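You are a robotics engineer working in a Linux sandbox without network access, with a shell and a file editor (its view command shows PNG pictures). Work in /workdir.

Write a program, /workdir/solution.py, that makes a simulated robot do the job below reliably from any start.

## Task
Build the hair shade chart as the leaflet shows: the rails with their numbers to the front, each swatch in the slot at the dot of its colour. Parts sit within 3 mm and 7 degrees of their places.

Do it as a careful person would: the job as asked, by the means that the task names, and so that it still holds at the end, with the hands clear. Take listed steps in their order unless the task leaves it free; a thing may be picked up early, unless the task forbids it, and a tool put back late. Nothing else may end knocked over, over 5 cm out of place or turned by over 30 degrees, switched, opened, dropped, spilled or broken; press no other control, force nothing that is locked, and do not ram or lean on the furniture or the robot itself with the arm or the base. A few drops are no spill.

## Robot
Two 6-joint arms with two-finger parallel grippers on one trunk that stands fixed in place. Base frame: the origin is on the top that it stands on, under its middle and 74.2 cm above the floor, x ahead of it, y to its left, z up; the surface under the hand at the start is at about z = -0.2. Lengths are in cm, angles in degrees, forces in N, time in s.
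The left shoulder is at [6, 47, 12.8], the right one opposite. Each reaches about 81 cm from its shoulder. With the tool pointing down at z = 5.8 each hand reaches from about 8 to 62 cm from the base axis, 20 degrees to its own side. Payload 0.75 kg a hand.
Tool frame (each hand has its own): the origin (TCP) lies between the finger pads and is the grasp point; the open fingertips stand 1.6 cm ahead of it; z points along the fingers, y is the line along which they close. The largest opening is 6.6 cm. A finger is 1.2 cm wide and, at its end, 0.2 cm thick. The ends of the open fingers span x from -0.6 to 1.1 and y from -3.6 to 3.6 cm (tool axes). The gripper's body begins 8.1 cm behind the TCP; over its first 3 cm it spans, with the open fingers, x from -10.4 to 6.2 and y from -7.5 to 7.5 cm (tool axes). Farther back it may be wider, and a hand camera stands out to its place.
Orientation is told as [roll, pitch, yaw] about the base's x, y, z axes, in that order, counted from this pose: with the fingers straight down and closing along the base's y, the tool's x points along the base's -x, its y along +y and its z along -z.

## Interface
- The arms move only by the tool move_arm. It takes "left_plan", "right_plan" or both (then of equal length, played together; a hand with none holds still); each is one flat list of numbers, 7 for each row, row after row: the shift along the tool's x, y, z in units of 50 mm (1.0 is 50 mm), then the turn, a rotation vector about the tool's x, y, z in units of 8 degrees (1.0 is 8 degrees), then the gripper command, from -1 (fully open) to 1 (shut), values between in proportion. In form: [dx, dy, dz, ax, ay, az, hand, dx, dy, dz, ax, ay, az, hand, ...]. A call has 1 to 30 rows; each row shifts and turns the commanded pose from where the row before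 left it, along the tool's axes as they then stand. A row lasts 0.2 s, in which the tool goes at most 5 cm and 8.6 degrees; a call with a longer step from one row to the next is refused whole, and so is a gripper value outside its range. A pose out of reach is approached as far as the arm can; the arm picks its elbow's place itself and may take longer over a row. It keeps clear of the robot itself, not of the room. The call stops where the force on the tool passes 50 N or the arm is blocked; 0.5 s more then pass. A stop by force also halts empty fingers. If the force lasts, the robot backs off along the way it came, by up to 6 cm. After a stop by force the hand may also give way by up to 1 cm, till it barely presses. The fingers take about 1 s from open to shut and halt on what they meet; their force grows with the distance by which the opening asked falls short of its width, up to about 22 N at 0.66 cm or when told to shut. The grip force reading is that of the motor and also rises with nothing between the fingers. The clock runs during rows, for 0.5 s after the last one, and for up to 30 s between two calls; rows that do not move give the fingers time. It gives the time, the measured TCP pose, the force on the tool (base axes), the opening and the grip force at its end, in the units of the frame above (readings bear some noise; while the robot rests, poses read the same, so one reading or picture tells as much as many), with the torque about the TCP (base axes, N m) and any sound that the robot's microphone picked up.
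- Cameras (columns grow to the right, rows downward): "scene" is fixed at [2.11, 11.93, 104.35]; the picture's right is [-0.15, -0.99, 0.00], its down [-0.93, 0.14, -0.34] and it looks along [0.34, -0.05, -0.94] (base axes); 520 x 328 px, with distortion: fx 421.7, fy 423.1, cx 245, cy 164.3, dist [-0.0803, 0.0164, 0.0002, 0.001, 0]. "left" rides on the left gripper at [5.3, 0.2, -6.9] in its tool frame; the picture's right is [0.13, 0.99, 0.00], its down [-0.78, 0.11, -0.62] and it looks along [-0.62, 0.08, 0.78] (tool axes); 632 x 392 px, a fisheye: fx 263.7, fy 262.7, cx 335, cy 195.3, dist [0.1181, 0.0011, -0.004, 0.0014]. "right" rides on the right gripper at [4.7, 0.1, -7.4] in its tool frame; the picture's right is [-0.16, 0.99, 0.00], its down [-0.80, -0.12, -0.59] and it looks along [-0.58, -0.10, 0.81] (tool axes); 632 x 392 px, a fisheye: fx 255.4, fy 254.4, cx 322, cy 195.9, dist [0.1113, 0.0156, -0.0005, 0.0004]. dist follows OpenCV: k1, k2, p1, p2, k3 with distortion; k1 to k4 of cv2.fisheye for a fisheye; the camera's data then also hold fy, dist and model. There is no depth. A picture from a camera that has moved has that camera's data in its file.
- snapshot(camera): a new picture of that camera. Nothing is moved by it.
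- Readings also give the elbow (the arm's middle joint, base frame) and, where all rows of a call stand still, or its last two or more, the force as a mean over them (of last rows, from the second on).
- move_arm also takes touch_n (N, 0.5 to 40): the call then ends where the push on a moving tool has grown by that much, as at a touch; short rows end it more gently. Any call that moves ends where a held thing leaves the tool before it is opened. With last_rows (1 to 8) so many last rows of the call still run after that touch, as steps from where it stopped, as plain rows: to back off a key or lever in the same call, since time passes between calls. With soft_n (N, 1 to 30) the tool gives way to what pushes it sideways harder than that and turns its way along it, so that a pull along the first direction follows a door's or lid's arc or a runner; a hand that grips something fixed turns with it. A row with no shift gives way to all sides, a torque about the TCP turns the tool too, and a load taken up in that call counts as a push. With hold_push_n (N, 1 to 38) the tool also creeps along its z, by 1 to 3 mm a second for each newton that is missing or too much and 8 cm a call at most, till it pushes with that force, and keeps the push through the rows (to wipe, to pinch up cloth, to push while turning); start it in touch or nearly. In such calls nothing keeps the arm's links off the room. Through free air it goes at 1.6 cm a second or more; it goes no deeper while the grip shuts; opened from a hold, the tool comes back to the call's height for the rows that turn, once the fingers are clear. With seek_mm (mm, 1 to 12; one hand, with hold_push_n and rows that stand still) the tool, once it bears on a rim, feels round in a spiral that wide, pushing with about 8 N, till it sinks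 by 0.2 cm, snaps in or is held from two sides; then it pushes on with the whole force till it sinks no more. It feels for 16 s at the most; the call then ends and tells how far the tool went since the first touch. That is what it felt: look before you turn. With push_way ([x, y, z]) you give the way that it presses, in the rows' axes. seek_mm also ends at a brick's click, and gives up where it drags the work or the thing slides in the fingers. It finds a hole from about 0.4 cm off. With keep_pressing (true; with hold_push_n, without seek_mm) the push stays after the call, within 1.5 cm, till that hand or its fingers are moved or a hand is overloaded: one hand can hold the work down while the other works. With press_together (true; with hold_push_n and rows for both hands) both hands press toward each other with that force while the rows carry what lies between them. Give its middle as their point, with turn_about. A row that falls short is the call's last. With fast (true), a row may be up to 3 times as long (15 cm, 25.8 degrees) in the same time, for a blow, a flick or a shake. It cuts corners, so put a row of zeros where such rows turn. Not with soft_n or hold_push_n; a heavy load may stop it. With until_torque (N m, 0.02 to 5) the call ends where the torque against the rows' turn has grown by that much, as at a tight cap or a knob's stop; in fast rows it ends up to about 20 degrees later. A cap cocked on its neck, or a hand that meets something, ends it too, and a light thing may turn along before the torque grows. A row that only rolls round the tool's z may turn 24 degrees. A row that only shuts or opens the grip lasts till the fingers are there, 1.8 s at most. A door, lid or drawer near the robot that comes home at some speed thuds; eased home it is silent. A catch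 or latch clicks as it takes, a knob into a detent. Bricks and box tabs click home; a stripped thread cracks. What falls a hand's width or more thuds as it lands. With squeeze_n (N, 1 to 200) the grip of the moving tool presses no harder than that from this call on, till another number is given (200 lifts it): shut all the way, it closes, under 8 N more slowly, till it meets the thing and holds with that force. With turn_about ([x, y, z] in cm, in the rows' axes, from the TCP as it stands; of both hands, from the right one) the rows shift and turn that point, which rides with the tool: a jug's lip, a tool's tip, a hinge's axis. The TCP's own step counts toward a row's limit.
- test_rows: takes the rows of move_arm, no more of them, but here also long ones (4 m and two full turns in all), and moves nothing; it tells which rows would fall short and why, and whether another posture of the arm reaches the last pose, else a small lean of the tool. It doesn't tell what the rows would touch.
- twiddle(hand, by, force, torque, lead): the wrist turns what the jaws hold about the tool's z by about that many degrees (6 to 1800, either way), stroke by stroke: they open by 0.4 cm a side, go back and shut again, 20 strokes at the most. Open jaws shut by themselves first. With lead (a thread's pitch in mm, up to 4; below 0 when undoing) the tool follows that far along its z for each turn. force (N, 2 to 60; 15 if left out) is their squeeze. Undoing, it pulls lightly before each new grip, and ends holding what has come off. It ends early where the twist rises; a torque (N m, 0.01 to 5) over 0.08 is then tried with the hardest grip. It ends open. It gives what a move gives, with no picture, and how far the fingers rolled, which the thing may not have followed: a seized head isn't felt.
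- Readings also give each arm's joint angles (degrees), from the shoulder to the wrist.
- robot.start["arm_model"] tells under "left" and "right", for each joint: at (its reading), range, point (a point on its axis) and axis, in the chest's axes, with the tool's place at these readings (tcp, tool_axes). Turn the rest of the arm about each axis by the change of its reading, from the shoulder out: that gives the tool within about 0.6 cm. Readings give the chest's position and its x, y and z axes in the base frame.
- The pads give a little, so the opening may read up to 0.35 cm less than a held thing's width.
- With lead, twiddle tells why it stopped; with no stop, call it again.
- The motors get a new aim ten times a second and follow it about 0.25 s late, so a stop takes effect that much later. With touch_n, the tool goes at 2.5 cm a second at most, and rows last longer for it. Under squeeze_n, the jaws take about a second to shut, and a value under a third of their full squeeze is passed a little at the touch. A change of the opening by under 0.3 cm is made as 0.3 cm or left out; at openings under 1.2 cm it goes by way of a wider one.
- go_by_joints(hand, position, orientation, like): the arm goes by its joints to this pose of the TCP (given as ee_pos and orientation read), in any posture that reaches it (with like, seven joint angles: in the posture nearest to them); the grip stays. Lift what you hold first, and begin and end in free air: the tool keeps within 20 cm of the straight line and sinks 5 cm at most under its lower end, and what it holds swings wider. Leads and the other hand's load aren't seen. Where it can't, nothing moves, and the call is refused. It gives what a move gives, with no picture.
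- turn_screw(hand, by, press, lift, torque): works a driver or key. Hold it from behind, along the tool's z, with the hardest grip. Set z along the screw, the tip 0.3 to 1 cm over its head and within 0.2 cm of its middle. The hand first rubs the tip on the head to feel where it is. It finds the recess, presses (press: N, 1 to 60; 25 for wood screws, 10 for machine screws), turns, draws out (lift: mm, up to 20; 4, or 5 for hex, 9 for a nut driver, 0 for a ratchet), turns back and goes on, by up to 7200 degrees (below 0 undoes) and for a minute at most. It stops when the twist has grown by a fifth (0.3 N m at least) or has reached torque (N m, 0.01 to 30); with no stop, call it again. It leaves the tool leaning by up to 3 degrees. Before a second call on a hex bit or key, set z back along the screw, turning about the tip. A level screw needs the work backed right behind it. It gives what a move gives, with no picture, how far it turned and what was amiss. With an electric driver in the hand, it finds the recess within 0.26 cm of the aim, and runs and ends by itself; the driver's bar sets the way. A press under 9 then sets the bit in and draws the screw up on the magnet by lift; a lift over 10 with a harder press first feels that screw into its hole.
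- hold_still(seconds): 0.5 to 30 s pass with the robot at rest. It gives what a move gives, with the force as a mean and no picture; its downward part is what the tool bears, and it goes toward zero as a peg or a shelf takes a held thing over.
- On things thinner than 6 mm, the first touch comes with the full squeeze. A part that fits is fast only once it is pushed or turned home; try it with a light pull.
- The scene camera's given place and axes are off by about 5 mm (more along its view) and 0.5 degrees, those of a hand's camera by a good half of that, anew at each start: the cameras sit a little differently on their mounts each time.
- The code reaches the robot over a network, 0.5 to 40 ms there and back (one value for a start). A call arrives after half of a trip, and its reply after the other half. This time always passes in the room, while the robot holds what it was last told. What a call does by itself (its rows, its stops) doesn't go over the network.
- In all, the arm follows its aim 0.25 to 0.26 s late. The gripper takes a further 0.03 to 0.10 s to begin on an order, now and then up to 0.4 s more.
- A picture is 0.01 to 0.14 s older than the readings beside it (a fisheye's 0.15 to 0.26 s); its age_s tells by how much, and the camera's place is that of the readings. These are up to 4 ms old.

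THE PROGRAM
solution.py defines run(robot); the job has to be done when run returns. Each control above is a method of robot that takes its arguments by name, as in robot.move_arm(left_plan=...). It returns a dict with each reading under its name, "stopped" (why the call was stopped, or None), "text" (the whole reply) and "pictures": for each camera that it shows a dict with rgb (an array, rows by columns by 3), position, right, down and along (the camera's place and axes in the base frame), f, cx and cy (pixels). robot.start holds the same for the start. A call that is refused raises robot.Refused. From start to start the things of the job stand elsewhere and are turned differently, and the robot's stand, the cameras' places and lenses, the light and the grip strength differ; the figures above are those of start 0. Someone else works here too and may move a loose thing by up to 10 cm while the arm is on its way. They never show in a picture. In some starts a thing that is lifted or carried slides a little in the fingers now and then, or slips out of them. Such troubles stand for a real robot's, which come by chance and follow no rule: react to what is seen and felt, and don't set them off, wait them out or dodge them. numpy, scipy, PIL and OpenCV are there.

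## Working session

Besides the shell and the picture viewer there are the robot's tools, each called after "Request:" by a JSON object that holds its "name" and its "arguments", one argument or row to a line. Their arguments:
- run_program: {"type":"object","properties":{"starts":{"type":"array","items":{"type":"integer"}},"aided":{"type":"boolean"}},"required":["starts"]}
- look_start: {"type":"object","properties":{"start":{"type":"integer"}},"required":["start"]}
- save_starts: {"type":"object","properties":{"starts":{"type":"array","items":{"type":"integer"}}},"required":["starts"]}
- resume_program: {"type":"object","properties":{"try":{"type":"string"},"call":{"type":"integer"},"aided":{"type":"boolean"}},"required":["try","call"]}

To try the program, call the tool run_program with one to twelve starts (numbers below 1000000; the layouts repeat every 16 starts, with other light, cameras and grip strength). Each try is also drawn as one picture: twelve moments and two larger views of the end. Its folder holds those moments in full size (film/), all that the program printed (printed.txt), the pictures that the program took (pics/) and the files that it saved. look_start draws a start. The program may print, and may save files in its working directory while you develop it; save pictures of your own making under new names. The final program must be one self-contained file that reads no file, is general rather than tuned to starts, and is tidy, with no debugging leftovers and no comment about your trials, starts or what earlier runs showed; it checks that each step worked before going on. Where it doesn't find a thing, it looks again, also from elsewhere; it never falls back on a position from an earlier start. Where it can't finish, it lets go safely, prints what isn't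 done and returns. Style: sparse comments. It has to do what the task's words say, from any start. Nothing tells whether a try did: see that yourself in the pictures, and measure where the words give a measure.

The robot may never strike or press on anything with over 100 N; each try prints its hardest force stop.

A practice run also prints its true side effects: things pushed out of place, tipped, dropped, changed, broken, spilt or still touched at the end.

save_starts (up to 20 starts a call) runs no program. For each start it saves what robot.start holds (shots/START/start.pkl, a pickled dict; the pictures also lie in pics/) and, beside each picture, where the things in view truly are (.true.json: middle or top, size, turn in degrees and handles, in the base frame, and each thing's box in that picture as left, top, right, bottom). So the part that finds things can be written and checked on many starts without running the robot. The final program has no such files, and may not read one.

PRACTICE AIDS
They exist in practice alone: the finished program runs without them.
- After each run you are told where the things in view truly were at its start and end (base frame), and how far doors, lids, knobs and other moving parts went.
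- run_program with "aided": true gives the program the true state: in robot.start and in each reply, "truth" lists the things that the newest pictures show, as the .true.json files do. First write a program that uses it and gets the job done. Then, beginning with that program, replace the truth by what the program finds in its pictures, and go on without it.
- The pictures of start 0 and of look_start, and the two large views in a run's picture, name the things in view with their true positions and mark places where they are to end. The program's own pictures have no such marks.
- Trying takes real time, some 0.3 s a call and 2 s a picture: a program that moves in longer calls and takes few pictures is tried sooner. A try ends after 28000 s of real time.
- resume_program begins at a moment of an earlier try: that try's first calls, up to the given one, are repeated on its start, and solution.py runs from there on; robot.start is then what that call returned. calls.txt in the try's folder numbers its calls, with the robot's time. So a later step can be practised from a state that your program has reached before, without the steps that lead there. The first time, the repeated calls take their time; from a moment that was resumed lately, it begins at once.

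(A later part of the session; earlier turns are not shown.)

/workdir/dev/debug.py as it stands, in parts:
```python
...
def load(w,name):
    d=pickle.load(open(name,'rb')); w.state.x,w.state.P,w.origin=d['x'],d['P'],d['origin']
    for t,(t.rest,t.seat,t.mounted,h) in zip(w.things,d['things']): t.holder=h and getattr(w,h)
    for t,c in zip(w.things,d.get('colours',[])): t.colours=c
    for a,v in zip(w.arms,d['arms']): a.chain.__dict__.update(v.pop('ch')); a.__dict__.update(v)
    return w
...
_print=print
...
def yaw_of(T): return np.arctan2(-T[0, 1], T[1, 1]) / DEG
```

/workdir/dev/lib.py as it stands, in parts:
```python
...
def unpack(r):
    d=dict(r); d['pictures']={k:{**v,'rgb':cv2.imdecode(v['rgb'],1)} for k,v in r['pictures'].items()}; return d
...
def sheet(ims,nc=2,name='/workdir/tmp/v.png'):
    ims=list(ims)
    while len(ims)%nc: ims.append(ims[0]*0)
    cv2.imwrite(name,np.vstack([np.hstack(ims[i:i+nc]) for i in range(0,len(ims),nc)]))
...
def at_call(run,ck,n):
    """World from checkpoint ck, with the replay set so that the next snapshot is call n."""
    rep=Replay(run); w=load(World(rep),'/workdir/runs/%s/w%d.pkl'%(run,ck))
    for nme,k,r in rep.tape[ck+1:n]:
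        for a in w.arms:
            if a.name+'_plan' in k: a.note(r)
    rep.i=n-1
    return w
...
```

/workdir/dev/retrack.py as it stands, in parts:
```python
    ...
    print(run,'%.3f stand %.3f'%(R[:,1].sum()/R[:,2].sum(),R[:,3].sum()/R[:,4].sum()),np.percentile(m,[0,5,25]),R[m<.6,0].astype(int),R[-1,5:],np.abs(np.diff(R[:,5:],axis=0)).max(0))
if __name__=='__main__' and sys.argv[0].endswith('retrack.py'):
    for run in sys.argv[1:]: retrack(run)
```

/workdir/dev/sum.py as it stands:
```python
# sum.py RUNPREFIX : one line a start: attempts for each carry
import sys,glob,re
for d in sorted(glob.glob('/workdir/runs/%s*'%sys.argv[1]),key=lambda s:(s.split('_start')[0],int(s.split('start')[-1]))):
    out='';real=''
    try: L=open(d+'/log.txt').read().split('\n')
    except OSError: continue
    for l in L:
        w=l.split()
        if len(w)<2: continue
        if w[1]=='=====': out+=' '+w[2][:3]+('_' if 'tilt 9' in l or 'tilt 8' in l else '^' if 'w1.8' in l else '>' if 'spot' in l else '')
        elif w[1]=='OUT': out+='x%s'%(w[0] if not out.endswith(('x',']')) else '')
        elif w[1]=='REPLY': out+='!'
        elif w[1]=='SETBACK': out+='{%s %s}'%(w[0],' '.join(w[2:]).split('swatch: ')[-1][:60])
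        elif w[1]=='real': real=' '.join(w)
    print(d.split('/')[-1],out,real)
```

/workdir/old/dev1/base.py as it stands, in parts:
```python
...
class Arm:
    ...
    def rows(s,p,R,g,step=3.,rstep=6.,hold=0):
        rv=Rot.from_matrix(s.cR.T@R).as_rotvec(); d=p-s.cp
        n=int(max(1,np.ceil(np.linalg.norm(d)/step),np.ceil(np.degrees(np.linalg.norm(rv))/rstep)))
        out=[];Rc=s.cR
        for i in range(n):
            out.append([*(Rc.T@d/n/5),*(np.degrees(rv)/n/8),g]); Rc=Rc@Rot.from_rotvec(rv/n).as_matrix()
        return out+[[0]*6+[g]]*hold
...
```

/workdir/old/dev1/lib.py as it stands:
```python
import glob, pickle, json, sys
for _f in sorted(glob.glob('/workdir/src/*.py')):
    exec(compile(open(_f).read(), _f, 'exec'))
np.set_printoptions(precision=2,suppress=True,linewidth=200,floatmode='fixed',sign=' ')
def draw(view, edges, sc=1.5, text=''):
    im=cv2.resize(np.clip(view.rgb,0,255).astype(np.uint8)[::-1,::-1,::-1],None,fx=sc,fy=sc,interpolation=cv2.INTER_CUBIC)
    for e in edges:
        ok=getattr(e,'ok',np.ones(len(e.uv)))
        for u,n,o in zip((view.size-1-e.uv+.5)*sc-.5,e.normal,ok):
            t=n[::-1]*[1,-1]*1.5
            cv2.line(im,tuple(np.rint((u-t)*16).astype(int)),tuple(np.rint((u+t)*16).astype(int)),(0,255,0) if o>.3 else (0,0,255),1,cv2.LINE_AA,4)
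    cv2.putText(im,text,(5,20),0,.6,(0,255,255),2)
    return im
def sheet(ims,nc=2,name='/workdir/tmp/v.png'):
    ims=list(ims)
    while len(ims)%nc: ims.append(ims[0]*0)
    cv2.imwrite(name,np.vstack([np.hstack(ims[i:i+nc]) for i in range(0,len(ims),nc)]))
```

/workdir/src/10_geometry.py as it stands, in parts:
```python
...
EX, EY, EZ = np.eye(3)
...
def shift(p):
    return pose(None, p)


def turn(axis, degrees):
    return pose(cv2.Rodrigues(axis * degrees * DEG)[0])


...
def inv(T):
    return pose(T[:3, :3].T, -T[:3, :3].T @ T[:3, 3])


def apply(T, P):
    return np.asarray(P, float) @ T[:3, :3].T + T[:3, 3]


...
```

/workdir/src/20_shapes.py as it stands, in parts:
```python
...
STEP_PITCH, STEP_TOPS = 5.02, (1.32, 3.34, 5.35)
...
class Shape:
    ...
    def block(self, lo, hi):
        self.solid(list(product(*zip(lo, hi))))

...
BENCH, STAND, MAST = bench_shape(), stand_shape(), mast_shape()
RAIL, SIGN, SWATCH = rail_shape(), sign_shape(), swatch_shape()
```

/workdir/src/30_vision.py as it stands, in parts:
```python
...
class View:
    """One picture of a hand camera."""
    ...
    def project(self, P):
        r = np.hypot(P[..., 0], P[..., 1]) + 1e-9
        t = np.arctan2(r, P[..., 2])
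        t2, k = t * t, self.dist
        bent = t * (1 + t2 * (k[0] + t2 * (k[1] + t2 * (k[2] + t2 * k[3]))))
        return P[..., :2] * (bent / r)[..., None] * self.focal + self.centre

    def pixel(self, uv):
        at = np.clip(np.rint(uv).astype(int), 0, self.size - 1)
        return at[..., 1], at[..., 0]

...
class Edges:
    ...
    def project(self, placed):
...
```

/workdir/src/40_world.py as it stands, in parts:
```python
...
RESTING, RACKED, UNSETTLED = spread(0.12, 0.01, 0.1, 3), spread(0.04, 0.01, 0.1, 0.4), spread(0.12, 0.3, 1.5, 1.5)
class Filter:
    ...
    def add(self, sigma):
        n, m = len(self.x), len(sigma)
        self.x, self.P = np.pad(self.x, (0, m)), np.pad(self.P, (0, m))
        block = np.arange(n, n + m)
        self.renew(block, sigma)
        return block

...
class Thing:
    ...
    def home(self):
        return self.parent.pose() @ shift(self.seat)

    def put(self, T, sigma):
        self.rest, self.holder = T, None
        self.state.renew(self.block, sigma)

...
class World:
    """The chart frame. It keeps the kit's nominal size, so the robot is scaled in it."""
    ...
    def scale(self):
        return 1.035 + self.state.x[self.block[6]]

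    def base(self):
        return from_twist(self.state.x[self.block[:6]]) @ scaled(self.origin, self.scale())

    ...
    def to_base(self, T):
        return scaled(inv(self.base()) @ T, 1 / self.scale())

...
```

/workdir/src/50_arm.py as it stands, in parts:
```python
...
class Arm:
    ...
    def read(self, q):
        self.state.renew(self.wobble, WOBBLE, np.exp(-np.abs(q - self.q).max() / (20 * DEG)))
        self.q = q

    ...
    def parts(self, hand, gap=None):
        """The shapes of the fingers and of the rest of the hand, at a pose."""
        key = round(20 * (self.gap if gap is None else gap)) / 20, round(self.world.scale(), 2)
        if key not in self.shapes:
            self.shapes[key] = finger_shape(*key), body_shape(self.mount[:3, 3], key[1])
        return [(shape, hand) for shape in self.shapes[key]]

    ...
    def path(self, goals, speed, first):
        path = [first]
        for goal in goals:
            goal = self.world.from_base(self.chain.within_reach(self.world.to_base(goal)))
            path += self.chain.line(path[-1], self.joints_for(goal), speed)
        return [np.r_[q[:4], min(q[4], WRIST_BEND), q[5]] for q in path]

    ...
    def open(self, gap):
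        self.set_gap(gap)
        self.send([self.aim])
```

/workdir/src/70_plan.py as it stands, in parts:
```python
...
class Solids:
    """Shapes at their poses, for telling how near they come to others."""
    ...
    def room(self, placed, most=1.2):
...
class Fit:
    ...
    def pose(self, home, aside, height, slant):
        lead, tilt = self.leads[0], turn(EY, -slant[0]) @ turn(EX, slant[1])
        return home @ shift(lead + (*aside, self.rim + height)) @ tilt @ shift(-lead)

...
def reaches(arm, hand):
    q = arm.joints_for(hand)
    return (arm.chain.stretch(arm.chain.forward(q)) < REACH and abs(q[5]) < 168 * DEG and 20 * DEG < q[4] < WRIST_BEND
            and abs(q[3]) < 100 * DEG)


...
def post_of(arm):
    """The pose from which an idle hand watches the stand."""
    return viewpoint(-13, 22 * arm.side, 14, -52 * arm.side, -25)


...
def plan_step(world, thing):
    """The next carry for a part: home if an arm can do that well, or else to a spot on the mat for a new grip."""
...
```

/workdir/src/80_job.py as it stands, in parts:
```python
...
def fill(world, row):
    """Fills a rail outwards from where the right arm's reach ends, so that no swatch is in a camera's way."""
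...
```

Request:
{"name": "run_program", "arguments": {
  "starts": [166,167,168,169,170,171,172,173]
}}

```text
start 166: the program ran to its end; ended at 1044 s after 487 calls; force stops 0; side effects: none; picture: runs/033_start166/film.png
truly, at the start (base frame, cm): header sign middle [46.6, 30.5, 5.4], turned 88.0 degrees; natural shade rail middle [39.1, 29.1, 1.2], turned -84.0 degrees; hair swatch middle [31.2, -31.7, 3.7], turned -115.0 degrees; hair swatch middle [25.5, -28.3, 3.7], turned -92.0 degrees; hair swatch middle [39.6, -18.0, 3.7], turned 107.0 degrees; hair swatch middle [25.7, -19.2, 3.7], turned -92.0 degrees; hair swatch middle [43.8, -27.9, 3.7], turned -106.0 degrees; warm shade rail middle [32.3, 30.9, 1.2], turned -92.0 degrees; hair swatch middle [38.6, -33.1, 3.7], turned 114.0 degrees; hair swatch middle [33.7, -24.0, 3.7], turned -92.0 degrees; hair swatch middle [25.6, -23.8, 3.7], turned -92.0 degrees; hair swatch middle [25.3, -32.9, 3.7], turned -92.0 degrees; hair swatch middle [33.6, -28.6, 3.7], turned -93.0 degrees; cool shade rail middle [25.6, 31.1, 1.2], turned -92.0 degrees; hair swatch middle [42.0, -15.1, 3.7], turned -94.0 degrees; hair swatch middle [25.8, -14.6, 3.7], turned -92.0 degrees
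truly, at the end (base frame, cm): header sign middle [42.3, 2.9, 10.4], turned 88.0 degrees; natural shade rail middle [29.3, 3.3, 2.5], turned -92.0 degrees; hair swatch middle [29.9, 11.7, 5.5], turned -92.0 degrees; hair swatch middle [29.8, 7.5, 5.5], turned -91.0 degrees; hair swatch middle [29.7, 3.3, 5.5], turned 89.0 degrees; hair swatch middle [29.6, -0.9, 5.5], turned -91.0 degrees; hair swatch middle [29.4, -5.1, 5.5], turned -92.0 degrees; warm shade rail middle [34.1, 3.2, 4.4], turned -92.0 degrees; hair swatch middle [34.7, 11.5, 7.4], turned 88.0 degrees; hair swatch middle [34.6, 7.3, 7.4], turned -92.0 degrees; hair swatch middle [34.4, 3.2, 7.4], turned -92.0 degrees; hair swatch middle [34.3, -1.0, 7.4], turned -92.0 degrees; hair swatch middle [34.2, -5.2, 7.4], turned -92.0 degrees; cool shade rail middle [38.9, 3.1, 6.3], turned -92.0 degrees; hair swatch middle [39.5, 11.4, 9.3], turned -92.0 degrees; hair swatch middle [39.4, 7.2, 9.3], turned -92.0 degrees
The chart is complete.

start 167: the program ran to its end; ended at 947 s after 461 calls; force stops 0; side effects: none; picture: runs/033_start167/film.png
truly, at the start (base frame, cm): header sign middle [41.9, 24.8, 5.2], turned 95.0 degrees; natural shade rail middle [35.5, 23.5, 1.0], turned -84.0 degrees; hair swatch middle [42.7, -24.6, 3.5], turned 95.0 degrees; hair swatch middle [27.6, -34.8, 3.5], turned -85.0 degrees; hair swatch middle [42.3, -20.1, 3.5], turned 95.0 degrees; hair swatch middle [26.9, -25.9, 3.5], turned -85.0 degrees; hair swatch middle [46.1, -37.6, 3.5], turned 81.0 degrees; warm shade rail middle [27.5, 24.8, 1.0], turned -84.0 degrees; hair swatch middle [40.9, -28.1, 3.5], turned 95.0 degrees; hair swatch middle [35.9, -38.6, 3.5], turned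 -85.0 degrees; hair swatch middle [27.3, -30.4, 3.5], turned -85.0 degrees; hair swatch middle [28.0, -39.3, 3.5], turned -85.0 degrees; hair swatch middle [35.2, -29.7, 3.5], turned 88.0 degrees; cool shade rail middle [21.4, 23.1, 1.0], turned -85.0 degrees; hair swatch middle [34.4, -20.8, 3.5], turned -88.0 degrees; hair swatch middle [26.5, -21.4, 3.5], turned -85.0 degrees
truly, at the end (base frame, cm): header sign middle [40.7, -2.5, 10.0], turned 95.0 degrees; natural shade rail middle [28.0, -3.6, 2.3], turned -85.0 degrees; hair swatch middle [27.7, 4.7, 5.2], turned 94.0 degrees; hair swatch middle [28.1, 0.6, 5.2], turned -85.0 degrees; hair swatch middle [28.4, -3.5, 5.2], turned 96.0 degrees; hair swatch middle [28.8, -7.6, 5.2], turned -85.0 degrees; hair swatch middle [29.1, -11.7, 5.2], turned 95.0 degrees; warm shade rail middle [32.7, -3.1, 4.2], turned -85.0 degrees; hair swatch middle [32.4, 5.1, 7.1], turned 95.0 degrees; hair swatch middle [32.8, 1.0, 7.1], turned -85.0 degrees; hair swatch middle [33.1, -3.1, 7.1], turned -85.0 degrees; hair swatch middle [33.5, -7.2, 7.1], turned -85.0 degrees; hair swatch middle [33.8, -11.3, 7.1], turned 95.0 degrees; cool shade rail middle [37.3, -2.7, 6.0], turned -85.0 degrees; hair swatch middle [37.0, 5.5, 9.0], turned -85.0 degrees; hair swatch middle [37.4, 1.4, 9.0], turned -85.0 degrees
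The chart is complete.

start 168: the program ran to its end; ended at 1118 s after 511 calls; force stops 0; side effects: none; picture: runs/033_start168/film.png
truly, at the start (base frame, cm): header sign middle [47.5, 28.2, 5.4], turned 84.0 degrees; natural shade rail middle [32.7, 29.8, 0.9], turned 84.0 degrees; hair swatch middle [28.6, -16.6, 3.6], turned -105.0 degrees; hair swatch middle [20.8, -31.0, 3.6], turned -96.0 degrees; hair swatch middle [29.6, -27.1, 3.6], turned 90.0 degrees; hair swatch middle [21.8, -21.5, 3.6], turned -96.0 degrees; hair swatch middle [26.9, -30.6, 3.6], turned -85.0 degrees; warm shade rail middle [39.5, 30.0, 0.9], turned 90.0 degrees; hair swatch middle [37.5, -32.7, 3.6], turned -96.0 degrees; hair swatch middle [28.6, -36.6, 3.6], turned -96.0 degrees; hair swatch middle [21.3, -26.2, 3.6], turned -96.0 degrees; hair swatch middle [20.3, -35.7, 3.6], turned -96.0 degrees; hair swatch middle [35.9, -27.0, 3.6], turned 76.0 degrees; cool shade rail middle [25.9, 30.5, 0.9], turned -96.0 degrees; hair swatch middle [37.0, -37.5, 3.6], turned -93.0 degrees; hair swatch middle [22.3, -16.8, 3.6], turned -96.0 degrees
truly, at the end (base frame, cm): header sign middle [40.6, 0.1, 10.5], turned 84.0 degrees; natural shade rail middle [27.4, 1.5, 2.3], turned -96.0 degrees; hair swatch middle [28.7, 10.1, 5.4], turned -96.0 degrees; hair swatch middle [28.2, 5.8, 5.4], turned -96.0 degrees; hair swatch middle [27.8, 1.4, 5.4], turned 84.0 degrees; hair swatch middle [27.3, -2.9, 5.4], turned -96.0 degrees; hair swatch middle [26.8, -7.2, 5.4], turned -97.0 degrees; warm shade rail middle [32.3, 1.0, 4.3], turned -96.0 degrees; hair swatch middle [33.6, 9.6, 7.4], turned -96.0 degrees; hair swatch middle [33.1, 5.2, 7.4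], turned -96.0 degrees; hair swatch middle [32.7, 0.9, 7.4], turned -96.0 degrees; hair swatch middle [32.2, -3.4, 7.4], turned -96.0 degrees; hair swatch middle [31.8, -7.7, 7.4], turned 84.0 degrees; cool shade rail middle [37.2, 0.5, 6.3], turned -96.0 degrees; hair swatch middle [38.6, 9.1, 9.4], turned -96.0 degrees; hair swatch middle [38.1, 4.8, 9.4], turned -96.0 degrees
The chart is complete.

start 169: the program ran to its end; ended at 1053 s after 467 calls; force stops 0; side effects: none; picture: runs/033_start169/film.png
truly, at the start (base frame, cm): header sign middle [48.6, 26.2, 5.6], turned 76.0 degrees; natural shade rail middle [34.8, 31.0, 1.2], turned 72.0 degrees; hair swatch middle [23.5, -25.3, 3.8], turned 76.0 degrees; hair swatch middle [14.3, -27.8, 3.8], turned -104.0 degrees; hair swatch middle [25.8, -16.3, 3.8], turned -104.0 degrees; hair swatch middle [16.6, -18.8, 3.8], turned -104.0 degrees; hair swatch middle [29.2, -36.4, 3.8], turned -99.0 degrees; warm shade rail middle [41.1, 28.1, 1.2], turned 76.0 degrees; hair swatch middle [31.5, -27.4, 3.8], turned -108.0 degrees; hair swatch middle [30.4, -31.9, 3.8], turned 76.0 degrees; hair swatch middle [15.5, -23.3, 3.8], turned -104.0 degrees; hair swatch middle [13.2, -32.4, 3.8], turned -104.0 degrees; hair swatch middle [21.2, -34.4, 3.8], turned -104.0 degrees; cool shade rail middle [27.9, 31.4, 1.2], turned -104.0 degrees; hair swatch middle [32.7, -22.8, 3.8], turned -98.0 degrees; hair swatch middle [17.8, -14.2, 3.8], turned -104.0 degrees
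truly, at the end (base frame, cm): header sign middle [38.2, -0.3, 10.7], turned 76.0 degrees; natural shade rail middle [25.3, 2.9, 2.6], turned -104.0 degrees; hair swatch middle [27.8, 11.1, 5.6], turned 76.0 degrees; hair swatch middle [26.7, 6.9, 5.6], turned -104.0 degrees; hair swatch middle [25.7, 2.8, 5.6], turned -103.0 degrees; hair swatch middle [24.6, -1.4, 5.6], turned -104.0 degrees; hair swatch middle [23.6, -5.5, 5.6], turned -104.0 degrees; warm shade rail middle [30.0, 1.7, 4.5], turned -104.0 degrees; hair swatch middle [32.5, 9.9, 7.6], turned -104.0 degrees; hair swatch middle [31.5, 5.8, 7.6], turned 76.0 degrees; hair swatch middle [30.4, 1.6, 7.6], turned -104.0 degrees; hair swatch middle [29.3, -2.6, 7.6], turned -104.0 degrees; hair swatch middle [28.3, -6.7, 7.6], turned -104.0 degrees; cool shade rail middle [34.7, 0.5, 6.5], turned -104.0 degrees; hair swatch middle [37.2, 8.8, 9.5], turned -104.0 degrees; hair swatch middle [36.2, 4.6, 9.5], turned -104.0 degrees
The chart is complete.

start 170: the program ran to its end; ended at 1102 s after 496 calls; force stops 0; side effects: none; picture: runs/033_start170/film.png
truly, at the start (base frame, cm): header sign middle [48.3, 29.6, 5.2], turned 80.0 degrees; natural shade rail middle [41.0, 29.2, 0.8], turned 73.0 degrees; hair swatch middle [35.1, -24.9, 3.4], turned 74.0 degrees; hair swatch middle [18.0, -26.6, 3.4], turned -100.0 degrees; hair swatch middle [27.8, -18.9, 3.4], turned 85.0 degrees; hair swatch middle [19.6, -17.4, 3.4], turned -100.0 degrees; hair swatch middle [35.9, -20.3, 3.4], turned -107.0 degrees; warm shade rail middle [34.7, 33.2, 0.8], turned 83.0 degrees; hair swatch middle [36.7, -15.7, 3.4], turned 80.0 degrees; hair swatch middle [33.4, -34.1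, 3.4], turned 80.0 degrees; hair swatch middle [18.8, -22.0, 3.4], turned -100.0 degrees; hair swatch middle [17.2, -31.2, 3.4], turned -100.0 degrees; hair swatch middle [26.1, -28.0, 3.4], turned -100.0 degrees; cool shade rail middle [27.2, 33.4, 0.8], turned -100.0 degrees; hair swatch middle [34.3, -29.5, 3.4], turned -100.0 degrees; hair swatch middle [20.5, -12.8, 3.4], turned -100.0 degrees
truly, at the end (base frame, cm): header sign middle [40.0, 2.4, 10.2], turned 80.0 degrees; natural shade rail middle [26.7, 4.8, 2.2], turned -100.0 degrees; hair swatch middle [28.5, 13.1, 5.2], turned 80.0 degrees; hair swatch middle [27.8, 8.9, 5.2], turned -100.0 degrees; hair swatch middle [27.1, 4.7, 5.2], turned 80.0 degrees; hair swatch middle [26.3, 0.5, 5.2], turned -100.0 degrees; hair swatch middle [25.6, -3.7, 5.2], turned -100.0 degrees; warm shade rail middle [31.5, 3.9, 4.1], turned -100.0 degrees; hair swatch middle [33.4, 12.3, 7.2], turned 80.0 degrees; hair swatch middle [32.6, 8.1, 7.2], turned 80.0 degrees; hair swatch middle [31.8, 3.8, 7.2], turned -100.0 degrees; hair swatch middle [31.1, -0.4, 7.2], turned -100.0 degrees; hair swatch middle [30.3, -4.6, 7.2], turned -100.0 degrees; cool shade rail middle [36.3, 3.1, 6.0], turned -100.0 degrees; hair swatch middle [38.2, 11.4, 9.1], turned -100.0 degrees; hair swatch middle [37.4, 7.3, 9.1], turned -100.0 degrees
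cream swatch: it slipped from the fingers
The chart is complete.

start 171: the program ran to its end; ended at 1024 s after 463 calls; force stops 0; side effects: none; picture: runs/033_start171/film.png
truly, at the start (base frame, cm): header sign middle [50.4, 25.8, 6.1], turned 81.0 degrees; natural shade rail middle [36.3, 28.5, 1.6], turned 78.0 degrees; hair swatch middle [27.1, -27.6, 4.2], turned 81.0 degrees; hair swatch middle [20.5, -31.3, 4.2], turned -99.0 degrees; hair swatch middle [28.0, -37.3, 4.2], turned 80.0 degrees; hair swatch middle [22.1, -22.0, 4.2], turned -99.0 degrees; hair swatch middle [28.0, -22.2, 4.2], turned 77.0 degrees; warm shade rail middle [42.5, 26.1, 1.6], turned 72.0 degrees; hair swatch middle [38.5, -24.7, 4.2], turned -106.0 degrees; hair swatch middle [37.1, -19.6, 4.2], turned 88.0 degrees; hair swatch middle [21.3, -26.6, 4.2], turned -99.0 degrees; hair swatch middle [19.8, -35.9, 4.2], turned -99.0 degrees; hair swatch middle [31.1, -18.7, 4.2], turned -94.0 degrees; cool shade rail middle [29.1, 29.3, 1.6], turned -99.0 degrees; hair swatch middle [33.8, -38.8, 4.2], turned 89.0 degrees; hair swatch middle [22.9, -17.4, 4.2], turned -99.0 degrees
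truly, at the end (base frame, cm): header sign middle [42.4, -1.7, 11.2], turned 81.0 degrees; natural shade rail middle [29.0, 0.5, 3.0], turned -99.0 degrees; hair swatch middle [30.8, 9.0, 6.1], turned 81.0 degrees; hair swatch middle [30.1, 4.7, 6.1], turned -99.0 degrees; hair swatch middle [29.4, 0.4, 6.1], turned 80.0 degrees; hair swatch middle [28.7, -3.8, 6.1], turned -99.0 degrees; hair swatch middle [28.0, -8.0, 6.1], turned 81.0 degrees; warm shade rail middle [33.8, -0.4, 5.0], turned -99.0 degrees; hair swatch middle [35.6, 8.1, 8.1], turned -99.0 degrees; hair swatch middle [34.9, 3.9, 8.1], turned 81.0 degrees; hair swatch middle [34.2, -0.4, 8.1], turned -99.0 degrees; hair swatch middle [33.5, -4.7, 8.1], turned -100.0 degrees; hair swatch middle [32.8, -8.9, 8.1], turned -99.0 degrees; cool shade rail middle [38.7, -1.1, 6.9], turned -100.0 degrees; hair swatch middle [40.5, 7.3, 10.0], turned 80.0 degrees; hair swatch middle [39.8, 3.1, 10.0], turned -100.0 degrees
The chart is complete.

start 172: the program ran to its end; ended at 1020 s after 469 calls; force stops 0; side effects: none; picture: runs/033_start172/film.png
truly, at the start (base frame, cm): header sign middle [39.4, 27.9, 5.5], turned 100.0 degrees; natural shade rail middle [25.2, 25.5, 1.2], turned 100.0 degrees; hair swatch middle [44.7, -22.5, 3.7], turned -83.0 degrees; hair swatch middle [30.2, -34.4, 3.7], turned -80.0 degrees; hair swatch middle [41.6, -18.0, 3.7], turned 85.0 degrees; hair swatch middle [28.7, -25.3, 3.7], turned -80.0 degrees; hair swatch middle [47.1, -36.1, 3.7], turned 100.0 degrees; warm shade rail middle [30.9, 27.5, 1.2], turned 102.0 degrees; hair swatch middle [37.5, -28.4, 3.7], turned -80.0 degrees; hair swatch middle [35.9, -19.4, 3.7],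 turned 96.0 degrees; hair swatch middle [29.4, -29.8, 3.7], turned -80.0 degrees; hair swatch middle [31.0, -38.9, 3.7], turned -80.0 degrees; hair swatch middle [38.3, -33.0, 3.7], turned -80.0 degrees; cool shade rail middle [18.6, 24.3, 1.2], turned -80.0 degrees; hair swatch middle [43.4, -27.6, 3.7], turned -67.0 degrees; hair swatch middle [27.9, -20.8, 3.7], turned -80.0 degrees
truly, at the end (base frame, cm): header sign middle [40.6, -0.1, 10.5], turned 100.0 degrees; natural shade rail middle [27.8, -2.3, 2.5], turned -80.0 degrees; hair swatch middle [26.8, 6.1, 5.5], turned -80.0 degrees; hair swatch middle [27.5, 1.9, 5.5], turned -80.0 degrees; hair swatch middle [28.2, -2.2, 5.5], turned 100.0 degrees; hair swatch middle [29.0, -6.4, 5.5], turned -80.0 degrees; hair swatch middle [29.7, -10.5, 5.5], turned 100.0 degrees; warm shade rail middle [32.5, -1.4, 4.4], turned -80.0 degrees; hair swatch middle [31.4, 6.9, 7.4], turned -80.0 degrees; hair swatch middle [32.2, 2.8, 7.4], turned 100.0 degrees; hair swatch middle [32.9, -1.4, 7.4], turned -80.0 degrees; hair swatch middle [33.6, -5.5, 7.4], turned -80.0 degrees; hair swatch middle [34.3, -9.6, 7.4], turned -80.0 degrees; cool shade rail middle [37.2, -0.7, 6.3], turned -80.0 degrees; hair swatch middle [36.2, 7.7, 9.4], turned -80.0 degrees; hair swatch middle [36.9, 3.5, 9.4], turned -80.0 degrees
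The chart is complete.

start 173: the program ran to its end; ended at 1321 s after 596 calls; force stops 0; side effects: none; picture: runs/033_start173/film.png
truly, at the start (base frame, cm): header sign middle [44.3, 32.2, 5.1], turned 96.0 degrees; natural shade rail middle [37.5, 32.4, 0.8], turned 89.0 degrees; hair swatch middle [37.8, -14.6, 3.3], turned -84.0 degrees; hair swatch middle [31.2, -29.1, 3.3], turned -84.0 degrees; hair swatch middle [43.7, -14.5, 3.3], turned 106.0 degrees; hair swatch middle [30.2, -20.0, 3.3], turned -84.0 degrees; hair swatch middle [39.3, -28.2, 3.3], turned -84.0 degrees; warm shade rail middle [29.8, 32.9, 0.8], turned 102.0 degrees; hair swatch middle [37.6, -32.9, 3.3], turned -85.0 degrees; hair swatch middle [44.5, -19.9, 3.3], turned 93.0 degrees; hair swatch middle [30.7, -24.6, 3.3], turned -84.0 degrees; hair swatch middle [31.7, -33.7, 3.3], turned -84.0 degrees; hair swatch middle [47.3, -27.4, 3.3], turned 96.0 degrees; cool shade rail middle [23.4, 30.0, 0.8], turned -84.0 degrees; hair swatch middle [46.8, -22.8, 3.3], turned 102.0 degrees; hair swatch middle [29.7, -15.4, 3.3], turned -84.0 degrees
truly, at the end (base frame, cm): header sign middle [43.9, 4.3, 10.1], turned 96.0 degrees; natural shade rail middle [30.8, 2.9, 2.1], turned -83.0 degrees; hair swatch middle [30.2, 11.3, 5.2], turned -83.0 degrees; hair swatch middle [30.6, 7.1, 5.2], turned -83.0 degrees; hair swatch middle [31.1, 3.0, 5.2], turned 97.0 degrees; hair swatch middle [31.6, -1.2, 5.2], turned -83.0 degrees; hair swatch middle [32.1, -5.4, 5.2], turned -83.0 degrees; warm shade rail middle [35.5, 3.4, 4.1], turned -83.0 degrees; hair swatch middle [34.9, 11.8, 7.1], turned -84.0 degrees; hair swatch middle [35.4, 7.7, 7.1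], turned 97.0 degrees; hair swatch middle [35.9, 3.5, 7.1], turned -83.0 degrees; hair swatch middle [36.4, -0.7, 7.1], turned -83.0 degrees; hair swatch middle [36.8, -4.8, 7.1], turned 97.0 degrees; cool shade rail middle [40.3, 3.9, 6.0], turned -84.0 degrees; hair swatch middle [39.8, 12.3, 9.0], turned 96.0 degrees; hair swatch middle [40.2, 8.1, 9.0], turned -84.0 degrees
yellow swatch: stopped in row 5 (right hand): the held thing left the tool; the commanded pose is now the measured one
The chart is complete.
```

```bash
cd /workdir && python3 dev/sum.py 033; ls shots | tr '\n' ' '; ls shots/200 shots/200/pics; python3 - <<'E'
import cv2,glob,numpy as np,pickle
exec(open('/workdir/dev/lib.py').read())
ims=[];seen=set()
for d in sorted(glob.glob('/workdir/runs/0[23]*_start*'))[::-1]:
    s=int(d.split('start')[-1])
    if s in seen or not os.path.exists(d+'/looks.pkl'): continue
    seen.add(s); L=pickle.load(open(d+'/looks.pkl','rb')); n=min(L)
    f=open(d+'/tape.pkl','rb'); t=[pickle.load(f) for _ in range(n+1)]
    v=View(unpack(t[n][2])['pictures']['left'])
    c=v.rgb[v.pixel(v.project(apply(inv(L[n]['camera']),[((i-1)*STEP_PITCH,0,z) for i,z in enumerate(STEP_TOPS)])))]
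    c=c/c.mean(0)
    _print(s,np.argmin(c[:,2]/c[:,1]),np.argmax(c[:,0]/c[:,1]),np.argmax(c[:,2]/c[:,0]),end=' | ')
E
```

```text
033_start166  hea nat war coo pur> pur blu tea gre gre red ora yel pin cre bla bro gol bei whi [487] real 1546 cpu 90 mb 508
033_start167  hea nat war coo pur blu tea gre gre red ora yel pin cre bla bro gol bei whi [461] real 1341 cpu 78 mb 510
033_start168  heax[51] nat war coo blu> blu pur> pur tea gre gre red ora yel pin cre bla bro gol bei whi [511] real 1478 cpu 90 mb 523
033_start169  hea nat war coo pur blu tea gre gre red ora yel pin cre bla bro gol bei whi [467] real 1404 cpu 79 mb 521
033_start170  hea natx[77] warx[113] coo pur blu tea gre gre red ora yelx[307] pin cre!{[350] it slipped from the fingers} cre bla bro gol bei whi [496] real 1488 cpu 93 mb 522
033_start171  hea nat war coo pur blu tea gre gre red ora yel pin cre bla bro gol bei whi [463] real 1475 cpu 83 mb 520
033_start172  hea nat war coox[139] pur blu tea gre gre red ora yel pin cre bla bro gol bei whi [469] real 1418 cpu 79 mb 493
033_start173  heax[54] natx[94]x war coo blu> blu pur> pur tea grex[284] gre red ora yel!{[372] stopped in row 5 (right hand): the held thing left the tool;} yel_ yel> yel pin cre bla bro gol bei whi [596] real 1670 cpu 105 mb 605
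0 1 10 11 12 13 14 15 2 200 201 202 203 204 205 206 207 208 209 210 211 212 213 214 215 216 217 218 219 3 4 5 6 7 8 9 shots/200:
pics
start.pkl

shots/200/pics:
000_left.json
000_left.png
000_left.true.json
000_right.json
000_right.png
000_right.true.json
000_scene.json
000_scene.png
000_scene.true.json
173 0 1 2 | 172 0 1 2 | 171 0 1 2 | 170 0 1 2 | 169 0 0 2 | 168 0 1 2 | 167 0 1 2 | 166 0 1 2 | 9 0 0 2 | 8 0 1 2 | 7 0 1 2 | 6 0 1 2 | 5 0 1 2 | 4 0 1 2 | 2 0 1 2 | 1 0 1 2 | 0 0 1 2 | 165 0 0 0 | 164 0 1 2 | 163 0 1 2 | 162 0 1 2 | 161 0 1 2 | 160 0 1 2 | 3 0 1 2 | 155 0 1 2 | 154 0 1 2 | 153 0 1 2 | 152 0 1 2 | 151 0 1 2 | 150 0 1 2 | 149 0 1 2 | 148 0 1 2 | 147 0 1 2 | 144 0 1 2 | 142 0 1 2 | 146 0 1 2 | 145 0 1 2 | 143 0 1 2 | 141 0 1 2 | 140 0 1 2 | 137 0 1 2 | 136 0 1 2 | 135 0 1 2 | 134 0 1 2 | 133 0 1 2 | 132 0 1 2 | 131 0 1 2 | 130 0 1 2 | 129 0 1 2 | 127 0 1 2 | 126 0 0 2 | 125 0 1 2 | 124 0 1 2 | 123 0 1 2 | 122 0 1 2 | 121 0 1 2 | 120 0 1 2 | 
```

```bash
cd /workdir && python3 - <<'E'
import cv2,glob,numpy as np,pickle
exec(open('/workdir/dev/lib.py').read())
ims=[]
for d in sorted(glob.glob('/workdir/runs/033_start*'))+sorted(glob.glob('/workdir/runs/031_start*'))[:4]:
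    L=pickle.load(open(d+'/looks.pkl','rb'))
    ys,zs=np.meshgrid(np.linspace(24,-34,500),np.linspace(40,-1,330))
    P=np.stack([17.5+.33*zs,ys,zs],-1)
    ns=sorted(L)[:16]; f=open(d+'/tape.pkl','rb'); t=[pickle.load(f) for _ in range(ns[-1]+1)]
    best=None
    for n in ns:
        v=View(unpack(t[n][2])['pictures'][L[n]['arm']])
        uv=v.project(apply(inv(L[n]['camera']),P)).astype(np.float32)
        im=cv2.remap(v.rgb,uv[...,0],uv[...,1],cv2.INTER_CUBIC)
        sc=(im.mean(2)>120).mean()
        if best is None or sc>best[0]: best=sc,im
    ims.append(np.clip(best[1],0,255).astype(np.uint8)[...,::-1])
sheet(ims,3)
E
```

```text
(no output)
```

View /workdir/tmp/v.png

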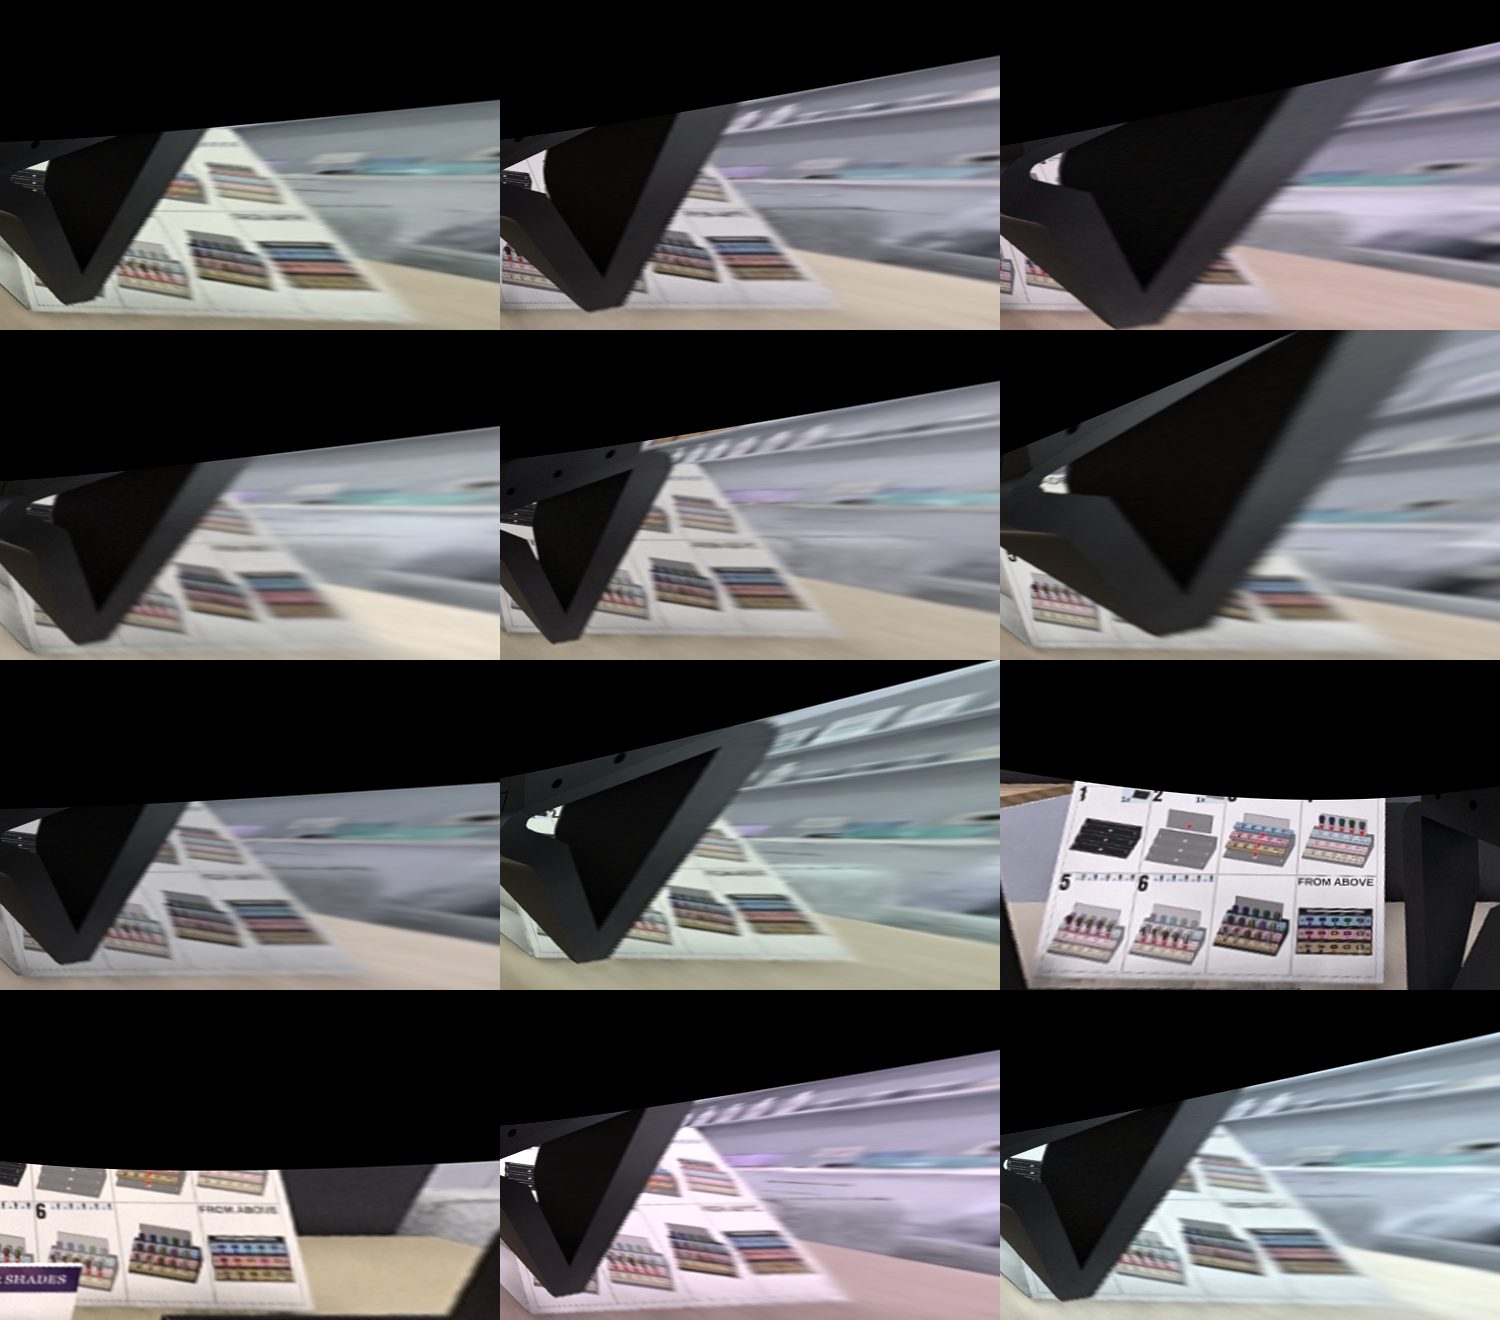

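```bash
cd /workdir && export OMP_NUM_THREADS=1; grep -l "origin" dev/t*.py | tr '\n' ' '; cat > dev/t29.py <<'E'
exec(open('/workdir/dev/lib.py').read())
LAY={}
for d in sorted(glob.glob('/workdir/runs/0[23]*_start*')):
    s=int(d.split('start')[-1])%16; ws=sorted(int(f.split('/w')[-1][:-4]) for f in glob.glob(d+'/w*.pkl'))
    if ws: LAY[s]=(d,ws[0])
class Stub:
    Refused=Exception
    def __init__(s,d): s.start=unpack(pickle.load(open(d+'/tape.pkl','rb'))[2])
def layout(s):
    d,n=LAY[s]; return load(World(Stub(d)),d+'/w%d.pkl'%n)
if __name__=='__main__' and len(sys.argv)==1:
  for s in sorted(LAY):
    w=layout(s); T=w.to_base(np.eye(4))
    _print(s,T[:3,3],'%.1f'%yaw_of(T),'%.3f'%w.scale(),'rails',[(round(r.pose()[0,3],1),round(r.pose()[1,3],1),int(yaw_of(r.pose()))) for r in w.rails].__repr__().replace('np.float64',''),w.left.chain.shoulder)
E
python3 dev/t29.py
```

```text
0 [ 34.35  10.91   0.57] 6.2 1.007 rails [((6.8), (28.7), 171), ((-2.7), (29.1), 179), ((-9.7), (29.1), 0)] [  5.99  47.01  12.81]
1 [34.27  9.65 -0.16] 5.9 1.027 rails [((6.0), (29.1), -169), ((-1.4), (29.2), -177), ((-9.7), (29.1), 0)] [  6.01  46.98  12.79]
2 [ 36.00   4.36   0.33] 7.6 1.012 rails [((-2.1), (27.2), 179), ((4.2), (29.0), -179), ((-9.8), (29.0), 0)] [  6.02  47.01  12.80]
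3 [32.02 -2.09 -0.09] 12.6 1.061 rails [((6.2), (28.1), 170), ((-2.7), (29.1), -179), ((-9.7), (29.1), 0)] [  6.03  47.01  12.81]
4 [31.97 -0.94  0.17] 9.4 1.081 rails [((3.6), (27.4), -3), ((-2.7), (29.0), 0), ((-9.7), (29.0), 0)] [  6.01  46.99  12.79]
5 [ 34.63   4.71   0.30] -5.0 1.007 rails [((4.4), (27.2), 2), ((-2.7), (29.0), 0), ((-9.7), (29.0), 0)] [  5.98  47.00  12.79]
6 [ 33.99   2.91   0.43] -2.1 1.054 rails [((4.5), (27.3), 7), ((-2.7), (29.0), 0), ((-9.7), (29.1), 0)] [  5.99  47.00  12.81]
7 [32.25 -3.03 -0.15] 5.0 1.072 rails [((5.4), (28.2), 1), ((-3.0), (30.3), 0), ((-9.7), (29.0), 0)] [  6.00  46.99  12.80]
8 [ 32.36   1.03   0.14] -6.4 1.014 rails [((-2.7), (29.1), 179), ((4.1), (30.0), -173), ((-9.7), (29.1), 0)] [  6.00  47.00  12.79]
9 [ 30.20   2.06   0.27] -13.5 1.024 rails [((-2.7), (30.4), 176), ((4.3), (29.0), -179), ((-9.7), (29.0), 0)] [  5.98  46.98  12.81]
10 [ 31.61   4.23   0.65] -9.9 1.035 rails [((5.0), (27.3), 173), ((-2.1), (30.2), -177), ((-9.7), (29.0), 0)] [  5.99  47.01  12.81]
11 [33.71 -0.57  0.99] -9.9 1.026 rails [((-2.3), (29.4), 177), ((4.3), (28.0), 171), ((-9.7), (29.0), 0)] [  6.00  47.00  12.81]
12 [32.21 -1.40  0.18] 10.2 1.048 rails [((-2.6), (29.0), 179), ((3.6), (30.0), -177), ((-9.6), (29.0), 0)] [  5.98  47.00  12.80]
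13 [35.49  3.75 -0.13] 6.6 1.047 rails [((5.3), (30.0), 172), ((-2.7), (31.3), -174), ((-9.7), (29.0), 0)] [  6.01  47.02  12.82]
14 [ 36.72   3.15   0.33] -7.4 1.050 rails [((5.6), (28.5), 7), ((-2.5), (28.1), 0), ((-9.7), (29.0), 0)] [  5.99  47.00  12.81]
15 [32.09 -2.00  0.89] 8.1 1.036 rails [((5.2), (29.2), -174), ((-3.5), (30.7), 179), ((-9.7), (29.0), 0)] [  6.00  47.02  12.78]
```

```bash
cd /workdir && export OMP_NUM_THREADS=1; cat > dev/t30.py <<'E'
import sys; A=sys.argv[1:]; sys.argv=['x','y']
exec(open('/workdir/dev/t29.py').read())
rng=np.random.default_rng(1)
def trial(s,x,y,yaw):
    w=layout(s); z=w.to_base(np.eye(4))[2,3]
    w.state.x[w.block[:6]]=0; w.origin=inv(shift((x,y,z))@turn(EZ,yaw))
    out=[]
    def inst(t):
        for k in range(3):
            p=plan_step(w,t)
            if p.cost>25: out.append('%s:NONE'%t.name[:4]); return
            if p.cost>(2.5 if p.spot is None else 6): out.append('%s:%.1f%s'%(t.name[:4],p.cost,'' if p.spot is None else '>')+('(l%d y%d)'%(p.hold.lean,p.hold.grip[1,3]) if t.shape is not SWATCH else ''))
            if p.spot is None: t.put(t.home(),RESTING); t.mounted=True; return
            t.put(p.spot,RESTING)
        out.append('%s:LOOP'%t.name[:4])
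    globals()['install']=lambda w,t:inst(t)
    for t in [w.sign]+w.rails: inst(t)
    for r in w.rows[::-1]: fill(w,r)
    mast=Solids([(MAST,w.base())])
    _print(s,x,y,yaw,*out,[round(float(mast.room(a.parts(post_of(a)),9)),1) for a in w.arms],[bool(reaches(a,post_of(a))) for a in w.arms],flush=True)
for i,(x,y,yaw) in enumerate(product((29,38),(-6,3,13),(-15,0,15))):
    if i%2==int(A[0]): trial(int(rng.integers(16)),x,y,yaw)
E
(timeout 560 python3 dev/t30.py 0 > tmp/a.txt 2>&1 & timeout 560 python3 dev/t30.py 1 > tmp/b.txt 2>&1; wait); cat tmp/a.txt tmp/b.txt | sort -k2,2n -k3,3n -k4,4n
```

```text
7 29 -6 -15 head:2.6(l40 y2) cool:2.8(l12 y0) [9.0, 9.0] [True, True]
7 29 -6 0 cool:2.7(l12 y0) [6.7, 9.0] [True, True]
8 29 -6 15 cool:3.8(l0 y4) [1.5, 9.0] [True, True]
8 29 3 -15 purp:3.3 blue:2.7 [9.0, 3.7] [True, True]
12 29 3 0 purp:3.6 blue:2.9 [9.0, 9.0] [True, True]
12 29 3 15 purp:3.6 blue:2.9 [7.7, 9.0] [True, True]
15 29 13 -15 teal:4.9 gree:2.9 [9.0, -3.0] [True, True]
15 29 13 0 gree:4.3 [9.0, 2.8] [True, True]
0 29 13 15 gree:3.3 [9.0, 8.4] [True, True]
0 38 -6 -15 head:NONE natu:17.2(l20 y4) cool:5.5(l20 y4) [9.0, 9.0] [True, True]
2 38 -6 0 head:4.1(l40 y6) cool:21.3(l12 y4) purp:2.8 [9.0, 9.0] [True, True]
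2 38 -6 15 cool:9.1(l6 y4) purp:2.7 [6.1, 9.0] [True, True]
13 38 3 -15 head:3.3(l40 y4) blue:3.6 teal:2.9 [9.0, 7.7] [True, True]
13 38 3 0 teal:2.9 [9.0, 9.0] [True, True]
15 38 3 15 teal:3.5 gree:2.9 [9.0, 9.0] [True, True]
15 38 13 -15 gree:7.5> [9.0, 3.6] [True, True]
3 38 13 0 gree:4.9 yell:3.2 [9.0, 9.0] [True, True]
3 38 13 15 teal:NONE gree:NONE oran:NONE [9.0, 9.0] [True, True]
```

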